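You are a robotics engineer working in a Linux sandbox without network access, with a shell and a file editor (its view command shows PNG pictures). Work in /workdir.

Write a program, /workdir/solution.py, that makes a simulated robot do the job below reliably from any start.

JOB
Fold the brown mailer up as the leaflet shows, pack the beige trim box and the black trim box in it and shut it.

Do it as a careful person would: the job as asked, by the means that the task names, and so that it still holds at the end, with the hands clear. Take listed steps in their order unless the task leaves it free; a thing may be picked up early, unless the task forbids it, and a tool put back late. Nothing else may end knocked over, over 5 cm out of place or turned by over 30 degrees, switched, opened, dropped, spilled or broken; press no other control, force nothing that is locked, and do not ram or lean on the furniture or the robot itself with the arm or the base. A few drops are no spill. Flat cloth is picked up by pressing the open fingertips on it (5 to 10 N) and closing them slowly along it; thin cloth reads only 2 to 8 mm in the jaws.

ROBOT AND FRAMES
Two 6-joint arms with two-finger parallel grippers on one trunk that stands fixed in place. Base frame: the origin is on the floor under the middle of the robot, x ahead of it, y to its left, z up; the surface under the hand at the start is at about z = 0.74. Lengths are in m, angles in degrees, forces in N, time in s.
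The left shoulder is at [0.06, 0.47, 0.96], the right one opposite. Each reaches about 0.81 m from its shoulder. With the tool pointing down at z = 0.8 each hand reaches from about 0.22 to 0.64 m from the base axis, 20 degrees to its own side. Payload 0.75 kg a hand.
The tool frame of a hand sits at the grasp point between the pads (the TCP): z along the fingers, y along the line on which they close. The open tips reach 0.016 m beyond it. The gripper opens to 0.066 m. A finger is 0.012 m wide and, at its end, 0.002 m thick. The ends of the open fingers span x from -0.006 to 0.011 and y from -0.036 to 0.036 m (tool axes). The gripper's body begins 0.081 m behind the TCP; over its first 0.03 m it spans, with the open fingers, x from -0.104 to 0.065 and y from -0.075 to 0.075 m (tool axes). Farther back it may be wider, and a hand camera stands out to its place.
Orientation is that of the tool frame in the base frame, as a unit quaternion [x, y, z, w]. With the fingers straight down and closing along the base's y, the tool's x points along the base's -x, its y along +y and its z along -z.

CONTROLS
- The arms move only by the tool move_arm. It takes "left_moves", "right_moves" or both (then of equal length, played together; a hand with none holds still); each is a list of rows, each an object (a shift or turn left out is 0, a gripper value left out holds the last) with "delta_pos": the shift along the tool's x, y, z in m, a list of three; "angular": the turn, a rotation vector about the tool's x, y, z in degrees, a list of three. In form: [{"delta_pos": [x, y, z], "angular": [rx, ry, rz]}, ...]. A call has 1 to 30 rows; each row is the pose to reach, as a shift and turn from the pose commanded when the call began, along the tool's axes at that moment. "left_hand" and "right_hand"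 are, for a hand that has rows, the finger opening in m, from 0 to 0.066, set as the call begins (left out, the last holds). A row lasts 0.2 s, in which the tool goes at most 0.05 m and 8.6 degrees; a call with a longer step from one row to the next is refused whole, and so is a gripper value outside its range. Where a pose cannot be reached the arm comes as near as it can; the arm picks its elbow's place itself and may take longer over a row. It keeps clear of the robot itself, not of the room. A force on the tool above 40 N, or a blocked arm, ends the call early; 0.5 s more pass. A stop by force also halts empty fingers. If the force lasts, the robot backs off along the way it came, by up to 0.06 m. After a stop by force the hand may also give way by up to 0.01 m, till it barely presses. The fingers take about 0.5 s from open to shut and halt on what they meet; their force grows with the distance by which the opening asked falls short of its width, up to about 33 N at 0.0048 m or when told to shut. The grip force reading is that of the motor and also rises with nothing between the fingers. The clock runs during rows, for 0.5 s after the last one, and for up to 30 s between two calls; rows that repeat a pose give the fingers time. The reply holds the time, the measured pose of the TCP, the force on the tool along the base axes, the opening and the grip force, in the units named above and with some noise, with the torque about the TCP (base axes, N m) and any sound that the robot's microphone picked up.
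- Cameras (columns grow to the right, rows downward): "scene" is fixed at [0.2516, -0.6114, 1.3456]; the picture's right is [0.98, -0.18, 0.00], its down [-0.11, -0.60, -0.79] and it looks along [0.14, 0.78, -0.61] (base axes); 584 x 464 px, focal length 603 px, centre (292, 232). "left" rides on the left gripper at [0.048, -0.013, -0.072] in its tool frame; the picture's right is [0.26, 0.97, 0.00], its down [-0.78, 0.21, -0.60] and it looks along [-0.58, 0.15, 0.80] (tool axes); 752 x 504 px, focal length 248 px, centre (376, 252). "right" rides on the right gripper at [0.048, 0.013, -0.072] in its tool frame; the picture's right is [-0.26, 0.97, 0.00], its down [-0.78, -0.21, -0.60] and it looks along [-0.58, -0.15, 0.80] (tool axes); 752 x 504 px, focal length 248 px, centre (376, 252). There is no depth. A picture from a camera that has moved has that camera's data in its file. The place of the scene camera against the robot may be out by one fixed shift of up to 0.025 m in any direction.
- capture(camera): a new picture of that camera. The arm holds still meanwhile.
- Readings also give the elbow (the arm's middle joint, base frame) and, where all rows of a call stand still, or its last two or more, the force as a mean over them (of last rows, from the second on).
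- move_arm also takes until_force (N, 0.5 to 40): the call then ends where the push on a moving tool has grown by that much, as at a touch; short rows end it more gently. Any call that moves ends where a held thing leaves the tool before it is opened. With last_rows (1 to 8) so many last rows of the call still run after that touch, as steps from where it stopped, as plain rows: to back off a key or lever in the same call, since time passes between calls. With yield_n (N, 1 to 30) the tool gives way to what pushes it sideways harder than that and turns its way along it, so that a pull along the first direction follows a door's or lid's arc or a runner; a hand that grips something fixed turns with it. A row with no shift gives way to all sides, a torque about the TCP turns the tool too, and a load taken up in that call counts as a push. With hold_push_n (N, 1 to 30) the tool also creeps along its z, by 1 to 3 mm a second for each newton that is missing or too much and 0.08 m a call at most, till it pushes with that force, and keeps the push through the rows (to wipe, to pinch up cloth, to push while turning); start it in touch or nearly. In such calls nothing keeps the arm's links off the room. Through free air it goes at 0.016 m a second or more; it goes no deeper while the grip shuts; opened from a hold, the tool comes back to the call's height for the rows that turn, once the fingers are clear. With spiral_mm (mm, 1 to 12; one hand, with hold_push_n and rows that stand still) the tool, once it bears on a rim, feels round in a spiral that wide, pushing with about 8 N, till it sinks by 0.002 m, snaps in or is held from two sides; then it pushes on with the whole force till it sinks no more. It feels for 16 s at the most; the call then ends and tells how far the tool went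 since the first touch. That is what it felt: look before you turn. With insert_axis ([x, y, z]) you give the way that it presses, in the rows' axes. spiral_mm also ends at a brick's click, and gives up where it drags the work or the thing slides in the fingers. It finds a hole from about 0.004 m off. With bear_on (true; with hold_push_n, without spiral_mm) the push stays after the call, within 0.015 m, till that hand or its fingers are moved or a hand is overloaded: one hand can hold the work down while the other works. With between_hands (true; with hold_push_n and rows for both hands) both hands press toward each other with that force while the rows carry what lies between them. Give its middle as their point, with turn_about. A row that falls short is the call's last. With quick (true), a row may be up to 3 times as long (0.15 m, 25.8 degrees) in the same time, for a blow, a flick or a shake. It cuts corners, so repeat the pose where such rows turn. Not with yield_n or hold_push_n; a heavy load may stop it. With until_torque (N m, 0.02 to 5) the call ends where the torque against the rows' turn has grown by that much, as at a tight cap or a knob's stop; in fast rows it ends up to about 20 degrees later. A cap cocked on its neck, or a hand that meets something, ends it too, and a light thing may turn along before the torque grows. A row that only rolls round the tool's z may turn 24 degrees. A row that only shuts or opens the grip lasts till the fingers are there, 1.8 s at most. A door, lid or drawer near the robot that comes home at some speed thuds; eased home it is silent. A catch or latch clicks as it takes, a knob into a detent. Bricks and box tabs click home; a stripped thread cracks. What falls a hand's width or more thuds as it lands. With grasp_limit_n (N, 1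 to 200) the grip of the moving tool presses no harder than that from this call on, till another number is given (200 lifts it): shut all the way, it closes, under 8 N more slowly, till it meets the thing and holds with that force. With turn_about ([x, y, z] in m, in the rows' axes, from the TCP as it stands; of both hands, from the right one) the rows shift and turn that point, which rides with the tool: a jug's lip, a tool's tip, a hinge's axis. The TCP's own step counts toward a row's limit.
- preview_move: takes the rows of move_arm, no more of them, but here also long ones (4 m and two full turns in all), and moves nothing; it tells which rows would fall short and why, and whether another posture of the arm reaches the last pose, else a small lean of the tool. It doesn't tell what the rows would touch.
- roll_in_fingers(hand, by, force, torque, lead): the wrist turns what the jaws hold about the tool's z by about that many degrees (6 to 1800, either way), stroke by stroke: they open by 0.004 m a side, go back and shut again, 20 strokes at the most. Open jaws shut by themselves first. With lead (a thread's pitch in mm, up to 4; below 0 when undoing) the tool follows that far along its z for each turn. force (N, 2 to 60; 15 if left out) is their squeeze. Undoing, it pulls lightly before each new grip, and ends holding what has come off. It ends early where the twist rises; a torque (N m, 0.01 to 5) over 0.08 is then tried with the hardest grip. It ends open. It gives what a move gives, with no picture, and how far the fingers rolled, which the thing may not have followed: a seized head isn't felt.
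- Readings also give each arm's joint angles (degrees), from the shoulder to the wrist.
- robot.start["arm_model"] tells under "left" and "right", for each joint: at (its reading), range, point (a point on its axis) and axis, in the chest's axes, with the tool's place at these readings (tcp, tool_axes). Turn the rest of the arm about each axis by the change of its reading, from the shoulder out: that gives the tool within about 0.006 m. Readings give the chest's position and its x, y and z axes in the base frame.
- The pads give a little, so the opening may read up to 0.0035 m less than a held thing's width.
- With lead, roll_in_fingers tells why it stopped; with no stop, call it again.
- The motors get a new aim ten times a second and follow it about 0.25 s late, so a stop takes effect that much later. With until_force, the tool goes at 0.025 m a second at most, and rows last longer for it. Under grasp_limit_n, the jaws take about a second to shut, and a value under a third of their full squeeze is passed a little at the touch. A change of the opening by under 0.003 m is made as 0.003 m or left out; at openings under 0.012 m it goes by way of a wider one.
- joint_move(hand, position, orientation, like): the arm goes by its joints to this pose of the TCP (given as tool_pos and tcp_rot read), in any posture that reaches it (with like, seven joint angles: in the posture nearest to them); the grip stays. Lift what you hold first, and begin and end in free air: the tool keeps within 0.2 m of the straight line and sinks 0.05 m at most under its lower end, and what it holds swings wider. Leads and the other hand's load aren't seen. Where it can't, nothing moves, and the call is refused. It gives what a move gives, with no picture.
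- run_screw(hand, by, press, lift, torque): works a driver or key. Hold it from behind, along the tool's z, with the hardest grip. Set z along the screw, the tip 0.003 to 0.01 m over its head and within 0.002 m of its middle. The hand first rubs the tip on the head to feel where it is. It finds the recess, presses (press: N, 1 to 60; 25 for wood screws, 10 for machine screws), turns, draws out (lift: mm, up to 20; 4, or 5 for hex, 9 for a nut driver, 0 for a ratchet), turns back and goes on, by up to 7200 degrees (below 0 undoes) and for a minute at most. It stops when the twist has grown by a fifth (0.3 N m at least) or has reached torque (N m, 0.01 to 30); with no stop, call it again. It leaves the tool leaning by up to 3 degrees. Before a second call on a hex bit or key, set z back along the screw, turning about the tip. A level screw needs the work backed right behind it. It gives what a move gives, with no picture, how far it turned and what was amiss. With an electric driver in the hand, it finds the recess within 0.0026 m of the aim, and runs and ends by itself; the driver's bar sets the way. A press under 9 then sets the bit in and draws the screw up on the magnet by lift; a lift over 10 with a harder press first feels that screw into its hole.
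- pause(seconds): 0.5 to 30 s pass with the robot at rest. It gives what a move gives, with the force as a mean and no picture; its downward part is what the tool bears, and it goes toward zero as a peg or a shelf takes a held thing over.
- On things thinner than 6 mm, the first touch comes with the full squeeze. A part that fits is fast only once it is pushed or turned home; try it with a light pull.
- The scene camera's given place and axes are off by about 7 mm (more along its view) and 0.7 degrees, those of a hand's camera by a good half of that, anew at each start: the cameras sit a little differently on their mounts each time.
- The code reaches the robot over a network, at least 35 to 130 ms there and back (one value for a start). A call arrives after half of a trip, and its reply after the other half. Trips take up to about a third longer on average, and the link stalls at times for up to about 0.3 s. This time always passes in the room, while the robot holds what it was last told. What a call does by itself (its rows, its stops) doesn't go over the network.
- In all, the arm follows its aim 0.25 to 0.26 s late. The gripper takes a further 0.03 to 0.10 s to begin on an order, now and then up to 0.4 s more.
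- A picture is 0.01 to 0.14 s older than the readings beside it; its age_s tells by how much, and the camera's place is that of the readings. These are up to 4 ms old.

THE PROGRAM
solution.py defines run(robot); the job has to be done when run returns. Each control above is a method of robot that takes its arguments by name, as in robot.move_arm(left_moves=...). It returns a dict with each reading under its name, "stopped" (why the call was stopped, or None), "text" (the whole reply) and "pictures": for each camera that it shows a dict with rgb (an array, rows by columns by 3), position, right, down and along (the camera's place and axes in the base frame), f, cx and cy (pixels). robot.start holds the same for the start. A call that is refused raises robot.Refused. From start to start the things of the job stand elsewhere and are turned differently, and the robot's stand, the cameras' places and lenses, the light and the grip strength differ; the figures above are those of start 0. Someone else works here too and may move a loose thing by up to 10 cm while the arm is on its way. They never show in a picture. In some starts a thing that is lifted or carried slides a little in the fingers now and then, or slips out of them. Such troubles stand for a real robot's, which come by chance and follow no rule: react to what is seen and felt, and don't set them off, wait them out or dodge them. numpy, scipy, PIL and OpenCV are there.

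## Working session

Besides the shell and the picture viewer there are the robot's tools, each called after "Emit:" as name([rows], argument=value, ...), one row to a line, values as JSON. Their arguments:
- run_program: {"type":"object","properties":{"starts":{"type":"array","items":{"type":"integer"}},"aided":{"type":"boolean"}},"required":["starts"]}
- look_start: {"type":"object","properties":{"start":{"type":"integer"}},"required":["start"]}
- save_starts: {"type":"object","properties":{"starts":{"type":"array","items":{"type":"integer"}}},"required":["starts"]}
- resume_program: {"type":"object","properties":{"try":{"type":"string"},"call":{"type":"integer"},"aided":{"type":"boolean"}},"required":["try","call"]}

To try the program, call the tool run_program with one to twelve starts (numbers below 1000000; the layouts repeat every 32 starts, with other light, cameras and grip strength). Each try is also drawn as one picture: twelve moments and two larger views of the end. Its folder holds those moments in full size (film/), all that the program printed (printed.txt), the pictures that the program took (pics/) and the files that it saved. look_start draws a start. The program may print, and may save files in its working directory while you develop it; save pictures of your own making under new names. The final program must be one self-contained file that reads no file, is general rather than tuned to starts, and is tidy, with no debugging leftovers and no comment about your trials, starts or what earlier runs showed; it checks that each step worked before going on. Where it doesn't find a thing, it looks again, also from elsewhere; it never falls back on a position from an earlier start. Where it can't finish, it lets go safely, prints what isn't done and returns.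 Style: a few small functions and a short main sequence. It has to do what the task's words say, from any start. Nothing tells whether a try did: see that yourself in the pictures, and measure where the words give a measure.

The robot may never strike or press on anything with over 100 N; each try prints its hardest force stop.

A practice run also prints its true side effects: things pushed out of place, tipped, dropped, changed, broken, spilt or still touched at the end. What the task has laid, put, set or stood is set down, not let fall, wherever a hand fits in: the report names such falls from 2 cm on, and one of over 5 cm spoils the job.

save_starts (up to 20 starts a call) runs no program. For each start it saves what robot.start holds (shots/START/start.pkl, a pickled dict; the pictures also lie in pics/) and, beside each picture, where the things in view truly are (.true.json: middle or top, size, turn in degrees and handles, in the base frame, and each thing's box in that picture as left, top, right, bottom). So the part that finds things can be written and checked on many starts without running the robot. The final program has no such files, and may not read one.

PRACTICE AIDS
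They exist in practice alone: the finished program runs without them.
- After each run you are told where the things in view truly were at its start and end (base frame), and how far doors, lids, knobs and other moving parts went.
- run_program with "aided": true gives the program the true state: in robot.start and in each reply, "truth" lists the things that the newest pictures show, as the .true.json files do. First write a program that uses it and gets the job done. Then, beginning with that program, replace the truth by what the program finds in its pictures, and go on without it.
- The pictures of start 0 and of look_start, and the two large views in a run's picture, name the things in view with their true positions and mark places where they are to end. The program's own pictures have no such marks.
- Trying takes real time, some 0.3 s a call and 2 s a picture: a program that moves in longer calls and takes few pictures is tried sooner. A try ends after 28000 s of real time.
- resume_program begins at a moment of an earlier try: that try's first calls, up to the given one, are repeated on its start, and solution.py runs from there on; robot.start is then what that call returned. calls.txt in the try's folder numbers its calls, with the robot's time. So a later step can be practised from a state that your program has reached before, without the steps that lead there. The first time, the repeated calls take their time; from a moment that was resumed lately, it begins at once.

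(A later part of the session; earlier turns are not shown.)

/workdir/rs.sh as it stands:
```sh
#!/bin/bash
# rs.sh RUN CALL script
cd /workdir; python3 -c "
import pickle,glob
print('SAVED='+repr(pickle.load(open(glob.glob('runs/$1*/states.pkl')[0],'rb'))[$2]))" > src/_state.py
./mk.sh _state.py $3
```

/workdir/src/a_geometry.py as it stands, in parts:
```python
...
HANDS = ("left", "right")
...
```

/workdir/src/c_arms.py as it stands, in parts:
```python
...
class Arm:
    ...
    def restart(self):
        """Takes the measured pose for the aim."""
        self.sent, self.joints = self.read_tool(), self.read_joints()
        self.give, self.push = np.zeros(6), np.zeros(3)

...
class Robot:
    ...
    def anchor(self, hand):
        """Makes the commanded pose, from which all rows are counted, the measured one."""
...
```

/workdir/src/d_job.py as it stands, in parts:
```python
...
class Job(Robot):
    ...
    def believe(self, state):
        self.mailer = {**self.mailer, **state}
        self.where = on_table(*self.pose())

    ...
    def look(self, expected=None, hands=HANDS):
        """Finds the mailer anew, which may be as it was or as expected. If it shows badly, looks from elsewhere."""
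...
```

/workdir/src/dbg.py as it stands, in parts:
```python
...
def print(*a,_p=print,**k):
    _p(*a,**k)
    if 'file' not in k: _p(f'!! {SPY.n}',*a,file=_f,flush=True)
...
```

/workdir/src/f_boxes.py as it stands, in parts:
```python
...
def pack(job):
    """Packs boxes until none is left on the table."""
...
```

```bash
cd /workdir; tail -2 runs/121_start347/calls.txt; grep -E "STAGE" runs/122_start347/out.txt | cut -c1-100; cat > src/x2.py <<'E'
def main(job):
    for h in HANDS:
        job.anchor(h); job.arms[h].restart()
    job.believe(dict(x=369,y=39,yaw=-90)); job.look()
    pack(job); print('packed')
E
n=$(grep "STAGE pack" runs/122_start347/out.txt | awk '{print $2}'); ./rs.sh 122_start347 $n x2.py
```

```text
821 1668.9 s joint_move
822 1670.0 s move_arm
== 0 x=310 y=184 yaw=-79 >> STAGE come to the table
== 4  >> STAGE find the mailer
== 89  >> STAGE make room
== 145  >> STAGE raise the front and back walls
== 317 bearL=-3 bearR=-10 back=86 >> STAGE fold the ears in
== 468 x=358 back=86 >> STAGE roll the side walls in
== 592 x=377 y=41 bearL=90 outerL=90 topL=90 innerL=89 fearL=90 >> STAGE pack the trim boxes
== 711  >> STAGE shut the lid
```

Emit:
resume_program(try="121_start347", call=822, aided=true)

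```text
start 347: the program ran to its end; ended at 1806 s after 77 calls; force stops 0; side effects: none; picture: runs/123_start347/film.png
truly, at the start (base frame, m): brown mailer middle [0.31, 0.184, 0.741], turned -79.0 degrees; trim box middle [0.27, -0.117, 0.75], turned -12.0 degrees; brown mailer inside top [0.313, 0.185, 0.743], turned -79.0 degrees; trim box middle [0.479, -0.106, 0.75], turned -52.0 degrees; brown mailer right inner wall middle [0.344, -0.002, 0.741], turned to 0.0 degrees (shut 90.0, open 0.0); brown mailer right wall top middle [0.338, 0.032, 0.741], turned to 0.0 degrees (shut 90.0, open 0.0); brown mailer right outer wall middle [0.332, 0.066, 0.741], turned to -0.0 degrees (shut 90.0, open 0.0); brown mailer left back ear middle [0.372, 0.307, 0.741], turned to 0.0 degrees (shut 90.0, open 0.0); brown mailer right front ear middle [0.247, 0.062, 0.741], turned to -0.0 degrees (shut 90.0, open 0.0); brown mailer left lid wing middle [0.458, 0.314, 0.741], turned to 0.0 degrees (shut 90.0, open 0.0); brown mailer right back ear middle [0.412, 0.093, 0.741], turned to 0.0 degrees (shut 90.0, open 0.0); brown mailer back wall middle [0.394, 0.2, 0.741], turned to -0.0 degrees (shut 90.0, open 0.0); brown mailer left outer wall middle [0.288, 0.302, 0.741], turned to -0.0 degrees (shut 90.0, open 0.0); brown mailer left wall top middle [0.281, 0.337, 0.741], turned to 0.0 degrees (shut 90.0, open 0.0); brown mailer lid middle [0.476, 0.215, 0.741], turned to -0.0 degrees (shut 90.0, open 0.0); brown mailer left inner wall middle [0.275, 0.37, 0.741], turned to 0.0 degrees (shut 90.0, open 0.0)
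truly, at the end (base frame, m): brown mailer middle [0.37, 0.041, 0.741], turned -90.0 degrees; trim box middle [0.373, 0.069, 0.753], turned -180.0 degrees; brown mailer inside top [0.374, 0.041, 0.743], turned -90.0 degrees; trim box middle [0.376, 0.015, 0.753], turned 0.0 degrees; brown mailer left lid wing middle [0.424, 0.142, 0.857], turned to 1.3 degrees (shut 90.0, open 0.0); brown mailer right lid wing middle [0.426, -0.059, 0.857], turned to 0.0 degrees (shut 90.0, open 0.0); brown mailer left wall top middle [0.37, 0.127, 0.805], turned to 90.4 degrees (shut 90.0, open 0.0); brown mailer right wall top middle [0.37, -0.044, 0.805], turned to 89.8 degrees (shut 90.0, open 0.0); brown mailer tuck flap middle [0.426, 0.042, 0.937], turned to 0.6 degrees (shut 90.0, open 0.0); brown mailer right outer wall middle [0.37, -0.047, 0.773], turned to 89.6 degrees (shut 90.0, open 0.0); brown mailer left outer wall middle [0.37, 0.13, 0.773], turned to 89.6 degrees (shut 90.0, open 0.0); brown mailer right inner wall middle [0.37, -0.04, 0.774], turned to 89.6 degrees (shut 90.0, open 0.0); brown mailer left inner wall middle [0.37, 0.123, 0.774], turned to 89.0 degrees (shut 90.0, open 0.0); brown mailer lid middle [0.425, 0.042, 0.857], turned to -0.4 degrees (shut 90.0, open 0.0); brown mailer front wall middle [0.316, 0.041, 0.773], turned to 89.9 degrees (shut 90.0, open 0.0); brown mailer back wall middle [0.424, 0.042, 0.773], turned to 89.5 degrees (shut 90.0, open 0.0)
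truly, parts that move: brown mailer right inner wall turns from 90 (shut) to 0 (open) degrees: 0 at the start, 0 to 110.4 on the way, 89.6 at the end; brown mailer right wall top turns from 90 (shut) to 0 (open) degrees: 0 at the start, -0.2 to 91.3 on the way, 89.8 at the end; brown mailer right outer wall turns from 90 (shut) to 0 (open) degrees: -0 at the start, -0.1 to 90.8 on the way, 89.6 at the end; brown mailer left back ear turns from 90 (shut) to 0 (open) degrees: 0 at the start, -22 to 164.8 on the way, 89.5 at the end; brown mailer right front ear turns from 90 (shut) to 0 (open) degrees: -0 at the start, -16.4 to 165 on the way, 89.5 at the end; brown mailer left lid wing turns from 90 (shut) to 0 (open) degrees: 0 at the start, 0 to 1.4 on the way, 1.3 at the end; brown mailer right back ear turns from 90 (shut) to 0 (open) degrees: 0 at the start, -21.1 to 161.9 on the way, 89.5 at the end; brown mailer back wall turns from 90 (shut) to 0 (open) degrees: -0 at the start, -0 to 145.6 on the way, 89.5 at the end
pack_box: the box had to be drawn nearer first
packed
```

```bash
cd /workdir && ./fin.sh && wc -l solution.py && grep -n -i -E "dbg|truth|open\(|pickle|imwrite|\.save\(" solution.py; cat fin.sh
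```

```text
1813 solution.py
#!/bin/bash
cd /workdir/src; cat [a-h]_*.py > ../solution.py; python3 -m py_compile ../solution.py; awk 'length>120' ../solution.py
```

```bash
cd /workdir && cat src/h_main.py src/d_job.py
```

```text
# ---------------------------------------------------------------- the job

STAGES = (("come to the table", come_forward), ("find the mailer", calibrate), ("make room", clear_table),
          ("raise the front and back walls", raise_walls), ("fold the ears in", fold_ears),
          ("roll the side walls in", fold_sides), ("pack the trim boxes", pack), ("shut the lid", close))


def run(robot):
    job = Job(robot)
    for number, (_, stage) in enumerate(STAGES):
        try:
            if not any(job.attempt(stage) for _ in range(3)):
                raise Stuck("a hand is held up")
        except (Stuck, ValueError) as trouble:
            job.withdraw()
            print(f"Stopped: {trouble}. Not done: {', '.join(name for name, _ in STAGES[number:])}.")
            return
    print("The mailer is shut.")


# ---------------------------------------------------------------- keeping track

FLAT = dict.fromkeys(CREASES, 0.0)
# From where each hand looks at the flat blank to learn its errors: lean, pitch, roll, distance and the v aimed at.
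SURVEY = ((0, 0, 0, 190, 40), (0, 25, 0, 170, 20), (25, -12, 30, 170, 60), (50, 15, 0, 180, 0), (50, 15, -90, 180, 30),
          (20, 0, -90, 170, 40), (10, 15, -135, 170, 20), (35, 10, 45, 160, -20), (40, 5, -45, 140, 30),
          (0, 0, -45, 130, 30), (15, 22, -90, 140, 20))
Sighting = namedtuple("Sighting", "hand joints camera whitener")


class Job(Robot):
    """The robot together with what it knows of the mailer and the table."""

    def __init__(self, robot):
        super().__init__(robot)
        self.mailer = dict(FLAT, x=340.0, y=100.0, yaw=-90.0, **{f"{side} tabs": 0 for side in SIDE})
        self.edge = None  # the y at which the table ends on the right; a rack stands beyond
        self.home = None  # where the mailer is to lie for the present work

    def believe(self, state):
        self.mailer = {**self.mailer, **state}
        self.where = on_table(*self.pose())

    def pose(self):
        return np.array([self.mailer[name] for name in POSE])

    def lane(self):
        """The y for the flat blank that leaves room on its right for the boxes and the right hand."""
        return max(self.edge + 372, 60)

    def on(self, panel, u, v, w=0):
        """Where a point of the flat blank lies now."""
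        return place(folded(self.mailer)[panel], (u, v, w))

    def square(self, goal):
        """A goal given as if the mailer lay square before the robot."""
        square = on_table(np.clip(self.mailer["x"], 330, 375), np.clip(self.mailer["y"], 0, 150), -90)
        return moved(np.linalg.inv(self.where) @ square, goal)

    def lookout(self, hand, aside=0):
        """Where a hand is out of the way and sees the whole mailer."""
        s = SIDE[hand]
        return self.square(Goal((s * (210 - aside), -70, 230 + aside), tilted(s * 15, 30 - aside / 6, 0, s * 40)))

    def park(self, hand, *by_way_of):
        self.travel(hand, *by_way_of, self.lookout(hand))

    def views(self, hands=HANDS):
        for hand in hands:
            self.jaws(hand, OPEN)
        return [self.picture(hand) for hand in hands]

    def look(self, expected=None, hands=HANDS):
        """Finds the mailer anew, which may be as it was or as expected. If it shows badly, looks from elsewhere."""
        guesses = [self.mailer] + ([{**self.mailer, **expected}] if expected else [])
        for aside in (30, 60, 0):
            match = locate(self.views(hands), guesses)
            if match.share > 0.6:
                return self.believe(match.state())
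            for hand in hands:
                self.travel(hand, self.lookout(hand, aside))
        raise Stuck("the mailer is lost from sight")

    def back_out(self, hand):
        """Lets go, draws a hand back along its fingers and parks it."""
        self.anchor(hand)
        self.arms[hand].restart()
        here = self.aim(hand)
        if np.linalg.norm(here.point - self.lookout(hand).point) > 70:
            if 0.7 < self.arms[hand].opening() < 15:
                self.jaws(hand, 30)
            back = here._replace(point=here.point - here.axes[:, 2] * np.clip(260 - here.point[2], 10, 100))
            self.move(hand, self.within_reach(hand, back), step=15)
            self.move(hand, self.within_reach(hand, shifted(back, w=max(150 - back.point[2], 0))))
        self.park(hand)

    def withdraw(self):
        """Clears both hands from whatever they were at, the busy one first."""
        for hand in (self.busy, OTHER[self.busy]):
            for _ in range(3):
                with suppress(Missed):
                    self.back_out(hand)
                    break

    def attempt(self, step, *arguments):
        """Tries a step. If it goes wrong, clears the hands and gives False."""
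        try:
            step(self, *arguments)
        except Missed as mishap:
            print(f"{step.__name__}: {mishap}")
            self.withdraw()
            return False
        return True


def come_forward(job):
    """Brings both hands before the robot. The right one first draws away from the rack, before or beside it."""
    for hand in HANDS:
        job.anchor(hand)
    job.park("left")
    here = job.aim("right")
    if here.point[0] > 450:
        job.move("right", *[Goal((u, 215, 260), here.axes) for u in (here.point[0], 200)], step=15)
    elif here.point[0] > 120:
        job.move("right", shifted(here, u=-25), shifted(here, u=-60, v=-50), step=10)
    job.park("right")


def find_blank(job):
    """Searches the table for the flat blank."""
    match = Match(job.views(), job.mailer, dict(x=60, y=100, yaw=25), [1.5] * 6).search()
    job.believe(match.state())


def sight_blank(job, hand):
    """Where a hand's camera is against the flat blank, if the blank shows well."""
    job.pause(0.5)
    match = Match([job.picture(hand)], job.mailer, {}, [20] * 3 + [4] * 3)
    for start in (match.scan, match.search):
        start().refine((30, 20, 12, 12, 7, 7, 4, 4, 3, 3, 2, 2))
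        if match.share > 0.8 and match.count > 70:
            doubt = np.linalg.inv(match.weight)[-6:, -6:] + np.diag([0.3] * 3 + [0.06] * 3) ** 2
            return [Sighting(hand, job.arms[hand].read_joints(), np.linalg.inv(job.where) @ match.camera(0, match.best),
                             np.linalg.inv(np.linalg.cholesky(doubt)))]
    return []


def fit_errors(job, sightings):
    """Fits the blank's place and each arm's joint and camera errors; True if they explain the sightings."""
    usual = np.tile([3] * 6 + [4] * 3 + [0.3] * 3, 2)

    def misfit(values):
        errors, back = dict(zip(HANDS, values[3:].reshape(2, 12))), np.linalg.inv(on_table(*values[:3]))
        parts = []
        for hand, joints, camera, whitener in sightings:
            tool = chain(hand, joints + errors[hand][:6])[0]
            gap = np.linalg.inv(camera) @ back @ tool @ job.arms[hand].mount @ nudge(errors[hand][6:])
            parts.append(whitener @ np.concatenate([gap[:3, 3], turn_of(gap[:3, :3])]))
        return np.concatenate(parts + [values[3:] / usual])

    fit = least_squares(misfit, np.concatenate([job.pose(), np.zeros(24)]), loss="soft_l1", f_scale=2)
    if np.percentile(abs(fit.fun), 90) > 4:
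        return False
    for arm, errors in zip(job.arms.values(), fit.x[3:].reshape(2, 12)):
        arm.zero, arm.mount = errors[:6], arm.mount @ nudge(errors[6:])
    job.believe(dict(zip(POSE, fit.x)))
    return True


def calibrate(job):
    """Learns where the fingertips and cameras truly are, from pictures of the flat blank."""
    for _ in range(3):
        find_blank(job)
        for hand in HANDS:
            job.park(hand)
        sightings = []
        for hand, s in SIDE.items():
            for lean, pitch, roll, distance, v in SURVEY:
                axes = tilted(s * lean, pitch, s * roll)
                job.travel(hand, job.within_reach(hand, job.square(Goal((0, v, 0) - distance * axes[:, 2], axes))))
                sightings += sight_blank(job, hand)
            job.park(hand)
            sightings += sight_blank(job, hand)
        if all(sum(one.hand == hand for one in sightings) >= 7 for hand in HANDS) and fit_errors(job, sightings):
            return
    raise Stuck("the flat mailer was not found")
```

Emit:
run_program(starts=[400,401,406,410,411,414,417,418,419,422,423,429])

```text
start 400: the program ran to its end; ended at 1604 s after 774 calls; force stops 0; side effects: none; picture: runs/124_start400/film.png
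truly, at the start (base frame, m): brown mailer middle [0.264, 0.039, 0.741], turned -70.0 degrees; trim box middle [0.491, -0.092, 0.75], turned 123.0 degrees; brown mailer inside top [0.268, 0.04, 0.743], turned -70.0 degrees; trim box middle [0.456, -0.331, 0.75], turned 160.0 degrees; brown mailer back wall middle [0.344, 0.068, 0.741], turned to -0.0 degrees (shut 90.0, open 0.0); brown mailer right inner wall middle [0.329, -0.139, 0.741], turned to 0.0 degrees (shut 90.0, open 0.0); brown mailer left back ear middle [0.306, 0.17, 0.741], turned to 0.0 degrees (shut 90.0, open 0.0); brown mailer lid middle [0.423, 0.097, 0.741], turned to -0.0 degrees (shut 90.0, open 0.0); brown mailer left lid wing middle [0.389, 0.191, 0.741], turned to 0.0 degrees (shut 90.0, open 0.0); brown mailer left outer wall middle [0.223, 0.152, 0.741], turned to -0.0 degrees (shut 90.0, open 0.0); brown mailer right wall top middle [0.317, -0.106, 0.741], turned to 0.0 degrees (shut 90.0, open 0.0); brown mailer right back ear middle [0.38, -0.034, 0.741], turned to 0.0 degrees (shut 90.0, open 0.0); medium strap bundle middle [0.59, -0.58, 0.978], turned 2.0 degrees; brown mailer right lid wing middle [0.458, 0.003, 0.741], turned to 0.0 degrees (shut 90.0, open 0.0); brown mailer left wall top middle [0.211, 0.185, 0.741], turned to 0.0 degrees (shut 90.0, open 0.0); brown mailer tuck flap middle [0.499, 0.124, 0.741], turned to -0.0 degrees (shut 90.0, open 0.0)
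truly, at the end (base frame, m): brown mailer right wall top middle [0.375, -0.044, 0.805], turned to 88.5 degrees (shut 90.0, open 0.0); brown mailer left wall top middle [0.38, 0.126, 0.805], turned to 87.9 degrees (shut 90.0, open 0.0); brown mailer right outer wall middle [0.375, -0.048, 0.773], turned to 89.6 degrees (shut 90.0, open 0.0); brown mailer left outer wall middle [0.38, 0.129, 0.773], turned to 89.6 degrees (shut 90.0, open 0.0); brown mailer left lid wing middle [0.381, 0.117, 0.779], turned to 92.7 degrees (shut 90.0, open 0.0); brown mailer right lid wing middle [0.376, -0.033, 0.779], turned to 97.2 degrees (shut 90.0, open 0.0); brown mailer right inner wall middle [0.375, -0.04, 0.774], turned to 90.8 degrees (shut 90.0, open 0.0); brown mailer left inner wall middle [0.38, 0.122, 0.774], turned to 91.4 degrees (shut 90.0, open 0.0); leather swatch middle [0.301, 0.44, 0.758], turned -90.0 degrees; brown mailer lid middle [0.378, 0.041, 0.802], turned to 91.4 degrees (shut 90.0, open 0.0); leather swatch middle [0.223, 0.44, 0.758], turned -90.0 degrees; leather swatch middle [0.379, 0.44, 0.758], turned -90.0 degrees; brown mailer front wall middle [0.323, 0.043, 0.773], turned to 89.3 degrees (shut 90.0, open 0.0); swatch rest middle [0.34, 0.44, 0.748], turned -90.0 degrees; brown mailer back wall middle [0.431, 0.039, 0.773], turned to 91.1 degrees (shut 90.0, open 0.0); leather swatch middle [0.457, 0.44, 0.758], turned -90.0 degrees
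truly, parts that move: brown mailer back wall turns from 90 (shut) to 0 (open) degrees: -0 at the start, -0 to 146.1 on the way, 91.1 at the end; brown mailer right inner wall turns from 90 (shut) to 0 (open) degrees: 0 at the start, 0 to 110.4 on the way, 90.8 at the end; brown mailer left back ear turns from 90 (shut) to 0 (open) degrees: 0 at the start, -23.5 to 164.2 on the way, 89.5 at the end; brown mailer lid turns from 90 (shut) to 0 (open) degrees: -0 at the start, -8.1 to 91.4 on the way, 91.4 at the end; brown mailer left lid wing turns from 90 (shut) to 0 (open) degrees: 0 at the start, 0 to 170.7 on the way, 92.7 at the end; brown mailer left outer wall turns from 90 (shut) to 0 (open) degrees: -0 at the start, -0.1 to 90.6 on the way, 89.6 at the end; brown mailer right wall top turns from 90 (shut) to 0 (open) degrees: 0 at the start, -0.1 to 92 on the way, 88.5 at the end; brown mailer right back ear turns from 90 (shut) to 0 (open) degrees: 0 at the start, -22.7 to 163.5 on the way, 89.5 at the end
pack_box: the box is not in the jaws
The mailer is shut.

start 401: the program ran to its end; ended at 1541 s after 763 calls; force stops 0; side effects: none; picture: runs/124_start401/film.png
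truly, at the start (base frame, m): brown mailer middle [0.256, 0.09, 0.741], turned -75.0 degrees; trim box middle [0.272, -0.228, 0.75], turned 147.0 degrees; brown mailer inside top [0.26, 0.091, 0.743], turned -75.0 degrees; trim box middle [0.516, -0.139, 0.75], turned -110.0 degrees; brown mailer back wall middle [0.339, 0.111, 0.741], turned to -0.0 degrees (shut 90.0, open 0.0); brown mailer right inner wall middle [0.304, -0.093, 0.741], turned to 0.0 degrees (shut 90.0, open 0.0); brown mailer left back ear middle [0.31, 0.216, 0.741], turned to 0.0 degrees (shut 90.0, open 0.0); brown mailer lid middle [0.42, 0.133, 0.741], turned to -0.0 degrees (shut 90.0, open 0.0); brown mailer right wall top middle [0.295, -0.06, 0.741], turned to 0.0 degrees (shut 90.0, open 0.0); brown mailer left lid wing middle [0.395, 0.23, 0.741], turned to 0.0 degrees (shut 90.0, open 0.0); brown mailer left outer wall middle [0.226, 0.206, 0.741], turned to -0.0 degrees (shut 90.0, open 0.0); brown mailer right back ear middle [0.365, 0.006, 0.741], turned to 0.0 degrees (shut 90.0, open 0.0); brown mailer right outer wall middle [0.286, -0.026, 0.741], turned to -0.0 degrees (shut 90.0, open 0.0); brown mailer left wall top middle [0.217, 0.24, 0.741], turned to 0.0 degrees (shut 90.0, open 0.0); brown mailer right lid wing middle [0.446, 0.036, 0.741], turned to 0.0 degrees (shut 90.0, open 0.0); brown mailer tuck flap middle [0.498, 0.153, 0.741], turned to -0.0 degrees (shut 90.0, open 0.0)
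truly, at the end (base frame, m): brown mailer left wall top middle [0.38, 0.12, 0.804], turned to 90.5 degrees (shut 90.0, open 0.0); brown mailer right wall top middle [0.377, -0.05, 0.805], turned to 89.2 degrees (shut 90.0, open 0.0); brown mailer left outer wall middle [0.38, 0.124, 0.773], turned to 89.6 degrees (shut 90.0, open 0.0); brown mailer right outer wall middle [0.377, -0.053, 0.773], turned to 89.6 degrees (shut 90.0, open 0.0); brown mailer left lid wing middle [0.381, 0.11, 0.779], turned to 94.1 degrees (shut 90.0, open 0.0); brown mailer right lid wing middle [0.378, -0.04, 0.779], turned to 94.4 degrees (shut 90.0, open 0.0); brown mailer left inner wall middle [0.38, 0.117, 0.773], turned to 88.9 degrees (shut 90.0, open 0.0); brown mailer right inner wall middle [0.377, -0.046, 0.774], turned to 90.1 degrees (shut 90.0, open 0.0); brown mailer lid middle [0.379, 0.035, 0.802], turned to 91.3 degrees (shut 90.0, open 0.0); brown mailer front wall middle [0.324, 0.036, 0.773], turned to 89.2 degrees (shut 90.0, open 0.0); brown mailer tuck flap middle [0.327, 0.036, 0.772], turned to 88.3 degrees (shut 90.0, open 0.0); leather swatch middle [0.301, 0.49, 0.758], turned -90.0 degrees; brown mailer back wall middle [0.432, 0.034, 0.773], turned to 91.1 degrees (shut 90.0, open 0.0); leather swatch middle [0.379, 0.49, 0.758], turned -90.0 degrees; leather swatch middle [0.223, 0.49, 0.758], turned -90.0 degrees; swatch rest middle [0.34, 0.49, 0.748], turned -90.0 degrees
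truly, parts that move: brown mailer back wall turns from 90 (shut) to 0 (open) degrees: -0 at the start, -0 to 151.4 on the way, 91.1 at the end; brown mailer right inner wall turns from 90 (shut) to 0 (open) degrees: 0 at the start, 0 to 108.3 on the way, 90.1 at the end; brown mailer left back ear turns from 90 (shut) to 0 (open) degrees: 0 at the start, -39.9 to 166.4 on the way, 89.5 at the end; brown mailer lid turns from 90 (shut) to 0 (open) degrees: -0 at the start, -8.1 to 91.3 on the way, 91.3 at the end; brown mailer right wall top turns from 90 (shut) to 0 (open) degrees: 0 at the start, -0.3 to 98.5 on the way, 89.2 at the end; brown mailer left lid wing turns from 90 (shut) to 0 (open) degrees: 0 at the start, 0 to 168 on the way, 94.1 at the end; brown mailer left outer wall turns from 90 (shut) to 0 (open) degrees: -0 at the start, -0.1 to 90.6 on the way, 89.6 at the end; brown mailer right back ear turns from 90 (shut) to 0 (open) degrees: 0 at the start, -40 to 158.4 on the way, 89.5 at the end
The mailer is shut.

start 406: the program ran to its end; ended at 1491 s after 734 calls; force stops 0; side effects: none; picture: runs/124_start406/film.png
truly, at the start (base frame, m): brown mailer middle [0.342, 0.136, 0.741], turned -69.0 degrees; trim box middle [0.319, -0.121, 0.75], turned 74.0 degrees; brown mailer inside top [0.346, 0.137, 0.743], turned -69.0 degrees; trim box middle [0.507, -0.18, 0.75], turned 139.0 degrees; brown mailer left back ear middle [0.383, 0.267, 0.741], turned to 0.0 degrees (shut 90.0, open 0.0); brown mailer back wall middle [0.422, 0.166, 0.741], turned to -0.0 degrees (shut 90.0, open 0.0); brown mailer left outer wall middle [0.3, 0.248, 0.741], turned to -0.0 degrees (shut 90.0, open 0.0); brown mailer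 left wall top middle [0.288, 0.281, 0.741], turned to 0.0 degrees (shut 90.0, open 0.0); brown mailer left lid wing middle [0.466, 0.289, 0.741], turned to 0.0 degrees (shut 90.0, open 0.0); brown mailer left inner wall middle [0.276, 0.313, 0.741], turned to 0.0 degrees (shut 90.0, open 0.0); brown mailer lid middle [0.501, 0.195, 0.741], turned to -0.0 degrees (shut 90.0, open 0.0); brown mailer left front ear middle [0.225, 0.208, 0.741], turned to -0.0 degrees (shut 90.0, open 0.0); brown mailer front wall middle [0.262, 0.106, 0.741], turned to 0.0 degrees (shut 90.0, open 0.0); brown mailer right inner wall middle [0.408, -0.041, 0.741], turned to 0.0 degrees (shut 90.0, open 0.0); brown mailer right back ear middle [0.459, 0.063, 0.741], turned to 0.0 degrees (shut 90.0, open 0.0); brown mailer right front ear middle [0.301, 0.004, 0.741], turned to -0.0 degrees (shut 90.0, open 0.0)
truly, at the end (base frame, m): brown mailer right wall top middle [0.368, -0.003, 0.804], turned to 91.8 degrees (shut 90.0, open 0.0); brown mailer left wall top middle [0.371, 0.167, 0.805], turned to 90.2 degrees (shut 90.0, open 0.0); brown mailer right outer wall middle [0.368, -0.006, 0.773], turned to 89.6 degrees (shut 90.0, open 0.0); brown mailer right lid wing middle [0.369, 0.007, 0.779], turned to 94.7 degrees (shut 90.0, open 0.0); brown mailer right inner wall middle [0.368, 0.001, 0.773], turned to 87.6 degrees (shut 90.0, open 0.0); brown mailer left outer wall middle [0.371, 0.171, 0.773], turned to 89.6 degrees (shut 90.0, open 0.0); brown mailer left lid wing middle [0.372, 0.157, 0.779], turned to 95.1 degrees (shut 90.0, open 0.0); brown mailer left inner wall middle [0.371, 0.164, 0.774], turned to 89.1 degrees (shut 90.0, open 0.0); brown mailer lid middle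 [0.37, 0.082, 0.802], turned to 91.3 degrees (shut 90.0, open 0.0); brown mailer front wall middle [0.315, 0.083, 0.773], turned to 89.2 degrees (shut 90.0, open 0.0); brown mailer back wall middle [0.423, 0.081, 0.773], turned to 91.1 degrees (shut 90.0, open 0.0); leather swatch middle [0.301, 0.59, 0.758], turned -90.0 degrees; leather swatch middle [0.223, 0.59, 0.758], turned -90.0 degrees; leather swatch middle [0.379, 0.59, 0.758], turned -90.0 degrees; swatch rest middle [0.34, 0.59, 0.748], turned -90.0 degrees; leather swatch middle [0.457, 0.59, 0.758], turned -90.0 degrees
truly, parts that move: brown mailer left back ear turns from 90 (shut) to 0 (open) degrees: 0 at the start, -26 to 171 on the way, 89.5 at the end; brown mailer back wall turns from 90 (shut) to 0 (open) degrees: -0 at the start, -0 to 147.1 on the way, 91.1 at the end; brown mailer left outer wall turns from 90 (shut) to 0 (open) degrees: -0 at the start, -0.1 to 90.7 on the way, 89.6 at the end; brown mailer left wall top turns from 90 (shut) to 0 (open) degrees: 0 at the start, -0.1 to 98.7 on the way, 90.2 at the end; brown mailer left lid wing turns from 90 (shut) to 0 (open) degrees: 0 at the start, 0 to 165.5 on the way, 95.1 at the end; brown mailer left inner wall turns from 90 (shut) to 0 (open) degrees: 0 at the start, 0 to 110.3 on the way, 89.1 at the end; brown mailer lid turns from 90 (shut) to 0 (open) degrees: -0 at the start, -8.4 to 91.3 on the way, 91.3 at the end; brown mailer left front ear turns from 90 (shut) to 0 (open) degrees: -0 at the start, -15.9 to 166.1 on the way, 89.5 at the end
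The mailer is shut.

start 410: the program ran to its end; ended at 1649 s after 831 calls; force stops 0; side effects: none; picture: runs/124_start410/film.png
truly, at the start (base frame, m): brown mailer middle [0.293, 0.254, 0.741], turned -103.0 degrees; trim box middle [0.306, -0.128, 0.75], turned -74.0 degrees; brown mailer inside top [0.297, 0.253, 0.743], turned -103.0 degrees; trim box middle [0.42, -0.083, 0.75], turned -80.0 degrees; brown mailer left back ear middle [0.4, 0.34, 0.741], turned to 0.0 degrees (shut 90.0, open 0.0); brown mailer left outer wall middle [0.321, 0.371, 0.741], turned to -0.0 degrees (shut 90.0, open 0.0); brown mailer left wall top middle [0.329, 0.405, 0.741], turned to 0.0 degrees (shut 90.0, open 0.0); brown mailer left lid wing middle [0.481, 0.312, 0.741], turned to 0.0 degrees (shut 90.0, open 0.0); brown mailer back wall middle [0.376, 0.234, 0.741], turned to -0.0 degrees (shut 90.0, open 0.0); brown mailer left inner wall middle [0.337, 0.438, 0.741], turned to 0.0 degrees (shut 90.0, open 0.0); brown mailer lid middle [0.458, 0.215, 0.741], turned to -0.0 degrees (shut 90.0, open 0.0); brown mailer right inner wall middle [0.25, 0.07, 0.741], turned to 0.0 degrees (shut 90.0, open 0.0); brown mailer left front ear middle [0.236, 0.379, 0.741], turned to -0.0 degrees (shut 90.0, open 0.0); brown mailer right wall top middle [0.257, 0.103, 0.741], turned to 0.0 degrees (shut 90.0, open 0.0); brown mailer front wall middle [0.21, 0.274, 0.741], turned to 0.0 degrees (shut 90.0, open 0.0); brown mailer right outer wall middle [0.265, 0.137, 0.741], turned to -0.0 degrees (shut 90.0, open 0.0)
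truly, at the end (base frame, m): brown mailer right wall top middle [0.355, 0.056, 0.804], turned to 90.6 degrees (shut 90.0, open 0.0); brown mailer left wall top middle [0.372, 0.226, 0.805], turned to 88.5 degrees (shut 90.0, open 0.0); brown mailer right outer wall middle [0.355, 0.053, 0.773], turned to 89.6 degrees (shut 90.0, open 0.0); brown mailer right lid wing middle [0.357, 0.066, 0.779], turned to 93.4 degrees (shut 90.0, open 0.0); brown mailer left outer wall middle [0.372, 0.229, 0.773], turned to 89.6 degrees (shut 90.0, open 0.0); brown mailer right inner wall middle [0.355, 0.06, 0.773], turned to 88.7 degrees (shut 90.0, open 0.0); brown mailer left lid wing middle [0.372, 0.217, 0.779], turned to 92.8 degrees (shut 90.0, open 0.0); brown mailer left inner wall middle [0.372, 0.222, 0.774], turned to 90.9 degrees (shut 90.0, open 0.0); brown mailer lid middle [0.364, 0.141, 0.802], turned to 91.3 degrees (shut 90.0, open 0.0); brown mailer front wall middle [0.309, 0.147, 0.773], turned to 89.2 degrees (shut 90.0, open 0.0); brown mailer tuck flap middle [0.312, 0.146, 0.772], turned to 88.3 degrees (shut 90.0, open 0.0); brown mailer back wall middle [0.417, 0.136, 0.773], turned to 91.1 degrees (shut 90.0, open 0.0); leather swatch middle [0.301, 0.64, 0.758], turned -90.0 degrees; leather swatch middle [0.223, 0.64, 0.758], turned -90.0 degrees; leather swatch middle [0.379, 0.64, 0.758], turned -90.0 degrees; swatch rest middle [0.34, 0.64, 0.748], turned -90.0 degrees
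truly, parts that move: brown mailer left back ear turns from 90 (shut) to 0 (open) degrees: 0 at the start, -37.9 to 165 on the way, 89.5 at the end; brown mailer left outer wall turns from 90 (shut) to 0 (open) degrees: -0 at the start, -0.1 to 90.6 on the way, 89.6 at the end; brown mailer left wall top turns from 90 (shut) to 0 (open) degrees: 0 at the start, -0.2 to 98.6 on the way, 88.5 at the end; brown mailer left lid wing turns from 90 (shut) to 0 (open) degrees: 0 at the start, 0 to 170.6 on the way, 92.8 at the end; brown mailer back wall turns from 90 (shut) to 0 (open) degrees: -0 at the start, -0 to 150.8 on the way, 91.1 at the end; brown mailer left inner wall turns from 90 (shut) to 0 (open) degrees: 0 at the start, 0 to 110 on the way, 90.9 at the end; brown mailer lid turns from 90 (shut) to 0 (open) degrees: -0 at the start, -8.1 to 91.3 on the way, 91.3 at the end; brown mailer right inner wall turns from 90 (shut) to 0 (open) degrees: 0 at the start, 0 to 105.9 on the way, 88.7 at the end
The mailer is shut.

start 411: the program ran to its end; ended at 1502 s after 734 calls; force stops 0; side effects: none; picture: runs/124_start411/film.png
truly, at the start (base frame, m): brown mailer middle [0.31, 0.184, 0.741], turned -79.0 degrees; trim box middle [0.27, -0.117, 0.75], turned -12.0 degrees; brown mailer inside top [0.313, 0.185, 0.743], turned -79.0 degrees; trim box middle [0.479, -0.106, 0.75], turned -52.0 degrees; brown mailer lid middle [0.476, 0.215, 0.741], turned to -0.0 degrees (shut 90.0, open 0.0); brown mailer left lid wing middle [0.458, 0.314, 0.741], turned to 0.0 degrees (shut 90.0, open 0.0); brown mailer back wall middle [0.394, 0.2, 0.741], turned to -0.0 degrees (shut 90.0, open 0.0); brown mailer left back ear middle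 [0.372, 0.307, 0.741], turned to 0.0 degrees (shut 90.0, open 0.0); brown mailer tuck flap middle [0.555, 0.23, 0.741], turned to -0.0 degrees (shut 90.0, open 0.0); brown mailer left outer wall middle [0.288, 0.302, 0.741], turned to -0.0 degrees (shut 90.0, open 0.0); brown mailer right lid wing middle [0.495, 0.117, 0.741], turned to 0.0 degrees (shut 90.0, open 0.0); brown mailer right back ear middle [0.412, 0.093, 0.741], turned to 0.0 degrees (shut 90.0, open 0.0); brown mailer left wall top middle [0.281, 0.337, 0.741], turned to 0.0 degrees (shut 90.0, open 0.0); brown mailer left inner wall middle [0.275, 0.37, 0.741], turned to 0.0 degrees (shut 90.0, open 0.0); brown mailer right outer wall middle [0.332, 0.066, 0.741], turned to -0.0 degrees (shut 90.0, open 0.0); brown mailer right inner wall middle [0.344, -0.002, 0.741], turned to 0.0 degrees (shut 90.0, open 0.0)
truly, at the end (base frame, m): brown mailer left wall top middle [0.369, 0.173, 0.805], turned to 90.2 degrees (shut 90.0, open 0.0); brown mailer right wall top middle [0.363, 0.003, 0.805], turned to 89.3 degrees (shut 90.0, open 0.0); brown mailer left outer wall middle [0.369, 0.177, 0.773], turned to 89.6 degrees (shut 90.0, open 0.0); brown mailer right outer wall middle [0.363, 0.0, 0.773], turned to 89.6 degrees (shut 90.0, open 0.0); brown mailer left lid wing middle [0.37, 0.163, 0.779], turned to 95.8 degrees (shut 90.0, open 0.0); brown mailer right lid wing middle [0.364, 0.013, 0.779], turned to 95.8 degrees (shut 90.0, open 0.0); brown mailer left inner wall middle [0.369, 0.169, 0.774], turned to 89.1 degrees (shut 90.0, open 0.0); brown mailer right inner wall middle [0.363, 0.007, 0.774], turned to 90.0 degrees (shut 90.0, open 0.0); brown mailer lid middle [0.366, 0.088,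 0.802], turned to 91.3 degrees (shut 90.0, open 0.0); brown mailer front wall middle [0.312, 0.09, 0.773], turned to 89.2 degrees (shut 90.0, open 0.0); brown mailer tuck flap middle [0.315, 0.09, 0.772], turned to 88.3 degrees (shut 90.0, open 0.0); brown mailer back wall middle [0.419, 0.086, 0.773], turned to 91.1 degrees (shut 90.0, open 0.0); leather swatch middle [0.301, 0.59, 0.758], turned -90.0 degrees; leather swatch middle [0.223, 0.59, 0.758], turned -90.0 degrees; leather swatch middle [0.379, 0.59, 0.758], turned -90.0 degrees; swatch rest middle [0.34, 0.59, 0.748], turned -90.0 degrees
truly, parts that move: brown mailer lid turns from 90 (shut) to 0 (open) degrees: -0 at the start, -8.9 to 91.3 on the way, 91.3 at the end; brown mailer left lid wing turns from 90 (shut) to 0 (open) degrees: 0 at the start, 0 to 166.8 on the way, 95.8 at the end; brown mailer back wall turns from 90 (shut) to 0 (open) degrees: -0 at the start, -0 to 148.3 on the way, 91.1 at the end; brown mailer left back ear turns from 90 (shut) to 0 (open) degrees: 0 at the start, -28.4 to 167.4 on the way, 89.5 at the end; brown mailer tuck flap turns from 90 (shut) to 0 (open) degrees: -0 at the start, -1 to 116.9 on the way, 88.3 at the end; brown mailer left outer wall turns from 90 (shut) to 0 (open) degrees: -0 at the start, -0 to 90.6 on the way, 89.6 at the end; brown mailer right lid wing turns from 90 (shut) to 0 (open) degrees: 0 at the start, 0 to 167.7 on the way, 95.8 at the end; brown mailer right back ear turns from 90 (shut) to 0 (open) degrees: 0 at the start, -27.8 to 161.2 on the way, 89.5 at the end
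The mailer is shut.

start 414: the program ran to its end; ended at 1379 s after 677 calls; force stops 0; side effects: none; picture: runs/124_start414/film.png
truly, at the start (base frame, m): brown mailer middle [0.321, -0.024, 0.741], turned -93.0 degrees; trim box middle [0.307, -0.342, 0.75], turned -115.0 degrees; brown mailer inside top [0.325, -0.024, 0.743], turned -93.0 degrees; trim box middle [0.462, -0.269, 0.75], turned -169.0 degrees; brown mailer front wall middle [0.236, -0.02, 0.741], turned to 0.0 degrees (shut 90.0, open 0.0); medium strap bundle middle [0.64, -0.58, 0.978], turned 2.0 degrees; brown mailer right inner wall middle [0.313, -0.213, 0.741], turned to 0.0 degrees (shut 90.0, open 0.0); brown mailer left front ear middle [0.242, 0.089, 0.741], turned to -0.0 degrees (shut 90.0, open 0.0); brown mailer left outer wall middle [0.327, 0.096, 0.741], turned to -0.0 degrees (shut 90.0, open 0.0); brown mailer back wall middle [0.407, -0.027, 0.741], turned to -0.0 degrees (shut 90.0, open 0.0); brown mailer left wall top middle [0.328, 0.131, 0.741], turned to 0.0 degrees (shut 90.0, open 0.0); brown mailer right wall top middle [0.315, -0.178, 0.741], turned to 0.0 degrees (shut 90.0, open 0.0); brown mailer right front ear middle [0.233, -0.128, 0.741], turned to -0.0 degrees (shut 90.0, open 0.0); brown mailer left back ear middle [0.41, 0.081, 0.741], turned to 0.0 degrees (shut 90.0, open 0.0); brown mailer right outer wall middle [0.316, -0.143, 0.741], turned to -0.0 degrees (shut 90.0, open 0.0); brown mailer left inner wall middle [0.33, 0.165, 0.741], turned to 0.0 degrees (shut 90.0, open 0.0)
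truly, at the end (base frame, m): brown mailer right wall top middle [0.373, -0.047, 0.804], turned to 92.6 degrees (shut 90.0, open 0.0); brown mailer left wall top middle [0.39, 0.122, 0.805], turned to 90.0 degrees (shut 90.0, open 0.0); brown mailer right outer wall middle [0.372, -0.051, 0.773], turned to 89.6 degrees (shut 90.0, open 0.0); brown mailer right lid wing middle [0.375, -0.036, 0.779], turned to 97.4 degrees (shut 90.0, open 0.0); brown mailer right inner wall middle [0.373, -0.044, 0.773], turned to 86.8 degrees (shut 90.0, open 0.0); brown mailer left outer wall middle [0.39, 0.126, 0.773], turned to 89.6 degrees (shut 90.0, open 0.0); brown mailer left lid wing middle [0.39, 0.113, 0.779], turned to 92.9 degrees (shut 90.0, open 0.0); brown mailer left inner wall middle [0.389, 0.118, 0.774], turned to 89.3 degrees (shut 90.0, open 0.0); brown mailer lid middle [0.381, 0.037, 0.802], turned to 91.3 degrees (shut 90.0, open 0.0); leather swatch middle [0.273, 0.44, 0.758], turned -90.0 degrees; leather swatch middle [0.351, 0.44, 0.758], turned -90.0 degrees; brown mailer front wall middle [0.327, 0.043, 0.773], turned to 89.2 degrees (shut 90.0, open 0.0); swatch rest middle [0.39, 0.44, 0.748], turned -90.0 degrees; leather swatch middle [0.429, 0.44, 0.758], turned -90.0 degrees; brown mailer back wall middle [0.434, 0.032, 0.773], turned to 91.1 degrees (shut 90.0, open 0.0); leather swatch middle [0.507, 0.44, 0.758], turned -90.0 degrees
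truly, parts that move: brown mailer front wall turns from 90 (shut) to 0 (open) degrees: 0 at the start, 0 to 139.8 on the way, 89.2 at the end; brown mailer right inner wall turns from 90 (shut) to 0 (open) degrees: 0 at the start, 0 to 108.1 on the way, 86.8 at the end; brown mailer left front ear turns from 90 (shut) to 0 (open) degrees: -0 at the start, -12.1 to 165.4 on the way, 89.5 at the end; brown mailer left outer wall turns from 90 (shut) to 0 (open) degrees: -0 at the start, -0.1 to 90.6 on the way, 89.6 at the end; brown mailer back wall turns from 90 (shut) to 0 (open) degrees: -0 at the start, -0 to 146.9 on the way, 91.1 at the end; brown mailer left wall top turns from 90 (shut) to 0 (open) degrees: 0 at the start, -0.1 to 99 on the way, 90 at the end; brown mailer right wall top turns from 90 (shut) to 0 (open) degrees: 0 at the start, -0.1 to 97.6 on the way, 92.6 at the end; brown mailer right front ear turns from 90 (shut) to 0 (open) degrees: -0 at the start, -10.1 to 164.4 on the way, 89.5 at the end
The mailer is shut.

start 417: the program ran to its end; ended at 1651 s after 836 calls; force stops 0; side effects: none; picture: runs/124_start417/film.png
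truly, at the start (base frame, m): brown mailer middle [0.408, 0.197, 0.741], turned -64.0 degrees; trim box middle [0.273, -0.027, 0.75], turned 86.0 degrees; brown mailer inside top [0.412, 0.199, 0.743], turned -64.0 degrees; trim box middle [0.45, -0.159, 0.75], turned 84.0 degrees; brown mailer left back ear middle [0.436, 0.331, 0.741], turned to 0.0 degrees (shut 90.0, open 0.0); brown mailer left wall top middle [0.341, 0.336, 0.741], turned to 0.0 degrees (shut 90.0, open 0.0); brown mailer left outer wall middle [0.356, 0.305, 0.741], turned to -0.0 degrees (shut 90.0, open 0.0); brown mailer left inner wall middle [0.326, 0.367, 0.741], turned to 0.0 degrees (shut 90.0, open 0.0); brown mailer left lid wing middle [0.517, 0.361, 0.741], turned to 0.0 degrees (shut 90.0, open 0.0); brown mailer right front ear middle [0.379, 0.062, 0.741], turned to -0.0 degrees (shut 90.0, open 0.0); brown mailer back wall middle [0.485, 0.234, 0.741], turned to -0.0 degrees (shut 90.0, open 0.0); brown mailer left front ear middle [0.285, 0.258, 0.741], turned to -0.0 degrees (shut 90.0, open 0.0); brown mailer lid middle [0.561, 0.271, 0.741], turned to -0.0 degrees (shut 90.0, open 0.0); brown mailer front wall middle [0.331, 0.16, 0.741], turned to 0.0 degrees (shut 90.0, open 0.0); brown mailer right wall top middle [0.475, 0.057, 0.741], turned to 0.0 degrees (shut 90.0, open 0.0); brown mailer right inner wall middle [0.49, 0.027, 0.741], turned to 0.0 degrees (shut 90.0, open 0.0)
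truly, at the end (base frame, m): brown mailer right wall top middle [0.363, 0.052, 0.804], turned to 91.5 degrees (shut 90.0, open 0.0); brown mailer left wall top middle [0.386, 0.221, 0.805], turned to 90.4 degrees (shut 90.0, open 0.0); brown mailer right outer wall middle [0.363, 0.049, 0.773], turned to 89.6 degrees (shut 90.0, open 0.0); brown mailer right lid wing middle [0.365, 0.06, 0.779], turned to 89.4 degrees (shut 90.0, open 0.0); brown mailer right inner wall middle [0.364, 0.056, 0.773], turned to 87.9 degrees (shut 90.0, open 0.0); brown mailer left outer wall middle [0.386, 0.224, 0.773], turned to 89.6 degrees (shut 90.0, open 0.0); brown mailer left inner wall middle [0.385, 0.217, 0.773], turned to 88.9 degrees (shut 90.0, open 0.0); brown mailer left lid wing middle [0.385, 0.208, 0.78], turned to 101.1 degrees (shut 90.0, open 0.0); brown mailer lid middle [0.375, 0.137, 0.802], turned to 91.3 degrees (shut 90.0, open 0.0); brown mailer front wall middle [0.321, 0.144, 0.773], turned to 89.3 degrees (shut 90.0, open 0.0); brown mailer tuck flap middle [0.324, 0.144, 0.772], turned to 88.3 degrees (shut 90.0, open 0.0); brown mailer back wall middle [0.427, 0.13, 0.773], turned to 91.1 degrees (shut 90.0, open 0.0); leather swatch middle [0.273, 0.64, 0.758], turned -90.0 degrees; leather swatch middle [0.351, 0.64, 0.758], turned -90.0 degrees; swatch rest middle [0.39, 0.64, 0.748], turned -90.0 degrees; leather swatch middle [0.429, 0.64, 0.758], turned -90.0 degrees
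truly, parts that move: brown mailer left back ear turns from 90 (shut) to 0 (open) degrees: 0 at the start, -24.6 to 168.4 on the way, 89.5 at the end; brown mailer left wall top turns from 90 (shut) to 0 (open) degrees: 0 at the start, -0.2 to 99 on the way, 90.4 at the end; brown mailer left outer wall turns from 90 (shut) to 0 (open) degrees: -0 at the start, -0.1 to 90.8 on the way, 89.6 at the end; brown mailer left inner wall turns from 90 (shut) to 0 (open) degrees: 0 at the start, 0 to 109.4 on the way, 88.9 at the end; brown mailer left lid wing turns from 90 (shut) to 0 (open) degrees: 0 at the start, 0 to 170.6 on the way, 101.1 at the end; brown mailer right front ear turns from 90 (shut) to 0 (open) degrees: -0 at the start, -13.7 to 163.7 on the way, 89.5 at the end; brown mailer back wall turns from 90 (shut) to 0 (open) degrees: -0 at the start, -0 to 146.6 on the way, 91.1 at the end; brown mailer left front ear turns from 90 (shut) to 0 (open) degrees: -0 at the start, -15.9 to 166 on the way, 89.5 at the end
The mailer is shut.

start 418: the program ran to its end; ended at 1567 s after 741 calls; force stops 0; side effects: none; picture: runs/124_start418/film.png
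truly, at the start (base frame, m): brown mailer middle [0.251, 0.039, 0.741], turned -76.0 degrees; trim box middle [0.553, -0.153, 0.75], turned 59.0 degrees; brown mailer inside top [0.255, 0.04, 0.743], turned -76.0 degrees; trim box middle [0.429, -0.139, 0.75], turned -111.0 degrees; brown mailer back wall middle [0.334, 0.06, 0.741], turned to -0.0 degrees (shut 90.0, open 0.0); brown mailer lid middle [0.415, 0.081, 0.741], turned to -0.0 degrees (shut 90.0, open 0.0); brown mailer left back ear middle [0.306, 0.165, 0.741], turned to 0.0 degrees (shut 90.0, open 0.0); brown mailer right back ear middle [0.359, -0.045, 0.741], turned to 0.0 degrees (shut 90.0, open 0.0); brown mailer left lid wing middle [0.391, 0.178, 0.741], turned to 0.0 degrees (shut 90.0, open 0.0); brown mailer right lid wing middle [0.44, -0.016, 0.741], turned to 0.0 degrees (shut 90.0, open 0.0); brown mailer left outer wall middle [0.221, 0.156, 0.741], turned to -0.0 degrees (shut 90.0, open 0.0); brown mailer tuck flap middle [0.493, 0.101, 0.741], turned to -0.0 degrees (shut 90.0, open 0.0); brown mailer right outer wall middle [0.281, -0.077, 0.741], turned to -0.0 degrees (shut 90.0, open 0.0); brown mailer right inner wall middle [0.298, -0.144, 0.741], turned to 0.0 degrees (shut 90.0, open 0.0); brown mailer left wall top middle [0.213, 0.189, 0.741], turned to 0.0 degrees (shut 90.0, open 0.0); brown mailer front wall middle [0.168, 0.018, 0.741], turned to 0.0 degrees (shut 90.0, open 0.0)
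truly, at the end (base frame, m): brown mailer right wall top middle [0.377, -0.044, 0.804], turned to 91.7 degrees (shut 90.0, open 0.0); brown mailer left wall top middle [0.371, 0.126, 0.805], turned to 90.0 degrees (shut 90.0, open 0.0); brown mailer right outer wall middle [0.377, -0.048, 0.773], turned to 89.6 degrees (shut 90.0, open 0.0); brown mailer left outer wall middle [0.371, 0.129, 0.773], turned to 89.6 degrees (shut 90.0, open 0.0); brown mailer right lid wing middle [0.378, -0.034, 0.779], turned to 94.8 degrees (shut 90.0, open 0.0); brown mailer right inner wall middle [0.377, -0.041, 0.773], turned to 87.7 degrees (shut 90.0, open 0.0); brown mailer left lid wing middle [0.372, 0.116, 0.779], turned to 95.5 degrees (shut 90.0, open 0.0); brown mailer left inner wall middle [0.371, 0.122, 0.774], turned to 89.3 degrees (shut 90.0, open 0.0); brown mailer lid middle [0.374, 0.041, 0.802], turned to 91.3 degrees (shut 90.0, open 0.0); brown mailer front wall middle [0.32, 0.039, 0.773], turned to 89.3 degrees (shut 90.0, open 0.0); brown mailer tuck flap middle [0.323, 0.039, 0.772], turned to 88.3 degrees (shut 90.0, open 0.0); brown mailer back wall middle [0.427, 0.043, 0.773], turned to 91.1 degrees (shut 90.0, open 0.0); leather swatch middle [0.301, 0.54, 0.758], turned -90.0 degrees; leather swatch middle [0.223, 0.54, 0.758], turned -90.0 degrees; swatch rest middle [0.34, 0.54, 0.748], turned -90.0 degrees; medium strap bundle middle [0.59, -0.48, 0.978], turned 2.0 degrees
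truly, parts that move: brown mailer back wall turns from 90 (shut) to 0 (open) degrees: -0 at the start, -0 to 147.3 on the way, 91.1 at the end; brown mailer lid turns from 90 (shut) to 0 (open) degrees: -0 at the start, -8.5 to 91.3 on the way, 91.3 at the end; brown mailer left back ear turns from 90 (shut) to 0 (open) degrees: 0 at the start, -26.8 to 168.1 on the way, 89.5 at the end; brown mailer right back ear turns from 90 (shut) to 0 (open) degrees: 0 at the start, -26.1 to 162.6 on the way, 89.5 at the end; brown mailer left lid wing turns from 90 (shut) to 0 (open) degrees: 0 at the start, 0 to 164.6 on the way, 95.5 at the end; brown mailer right lid wing turns from 90 (shut) to 0 (open) degrees: 0 at the start, 0 to 166.7 on the way, 94.8 at the end; brown mailer left outer wall turns from 90 (shut) to 0 (open) degrees: -0 at the start, -0.1 to 90.7 on the way, 89.6 at the end; brown mailer tuck flap turns from 90 (shut) to 0 (open) degrees: -0 at the start, -1.4 to 116 on the way, 88.3 at the end
set_aside: the box had to be drawn nearer first
The mailer is shut.

start 419: the program ran to its end; ended at 1633 s after 805 calls; force stops 0; side effects: none; picture: runs/124_start419/film.png
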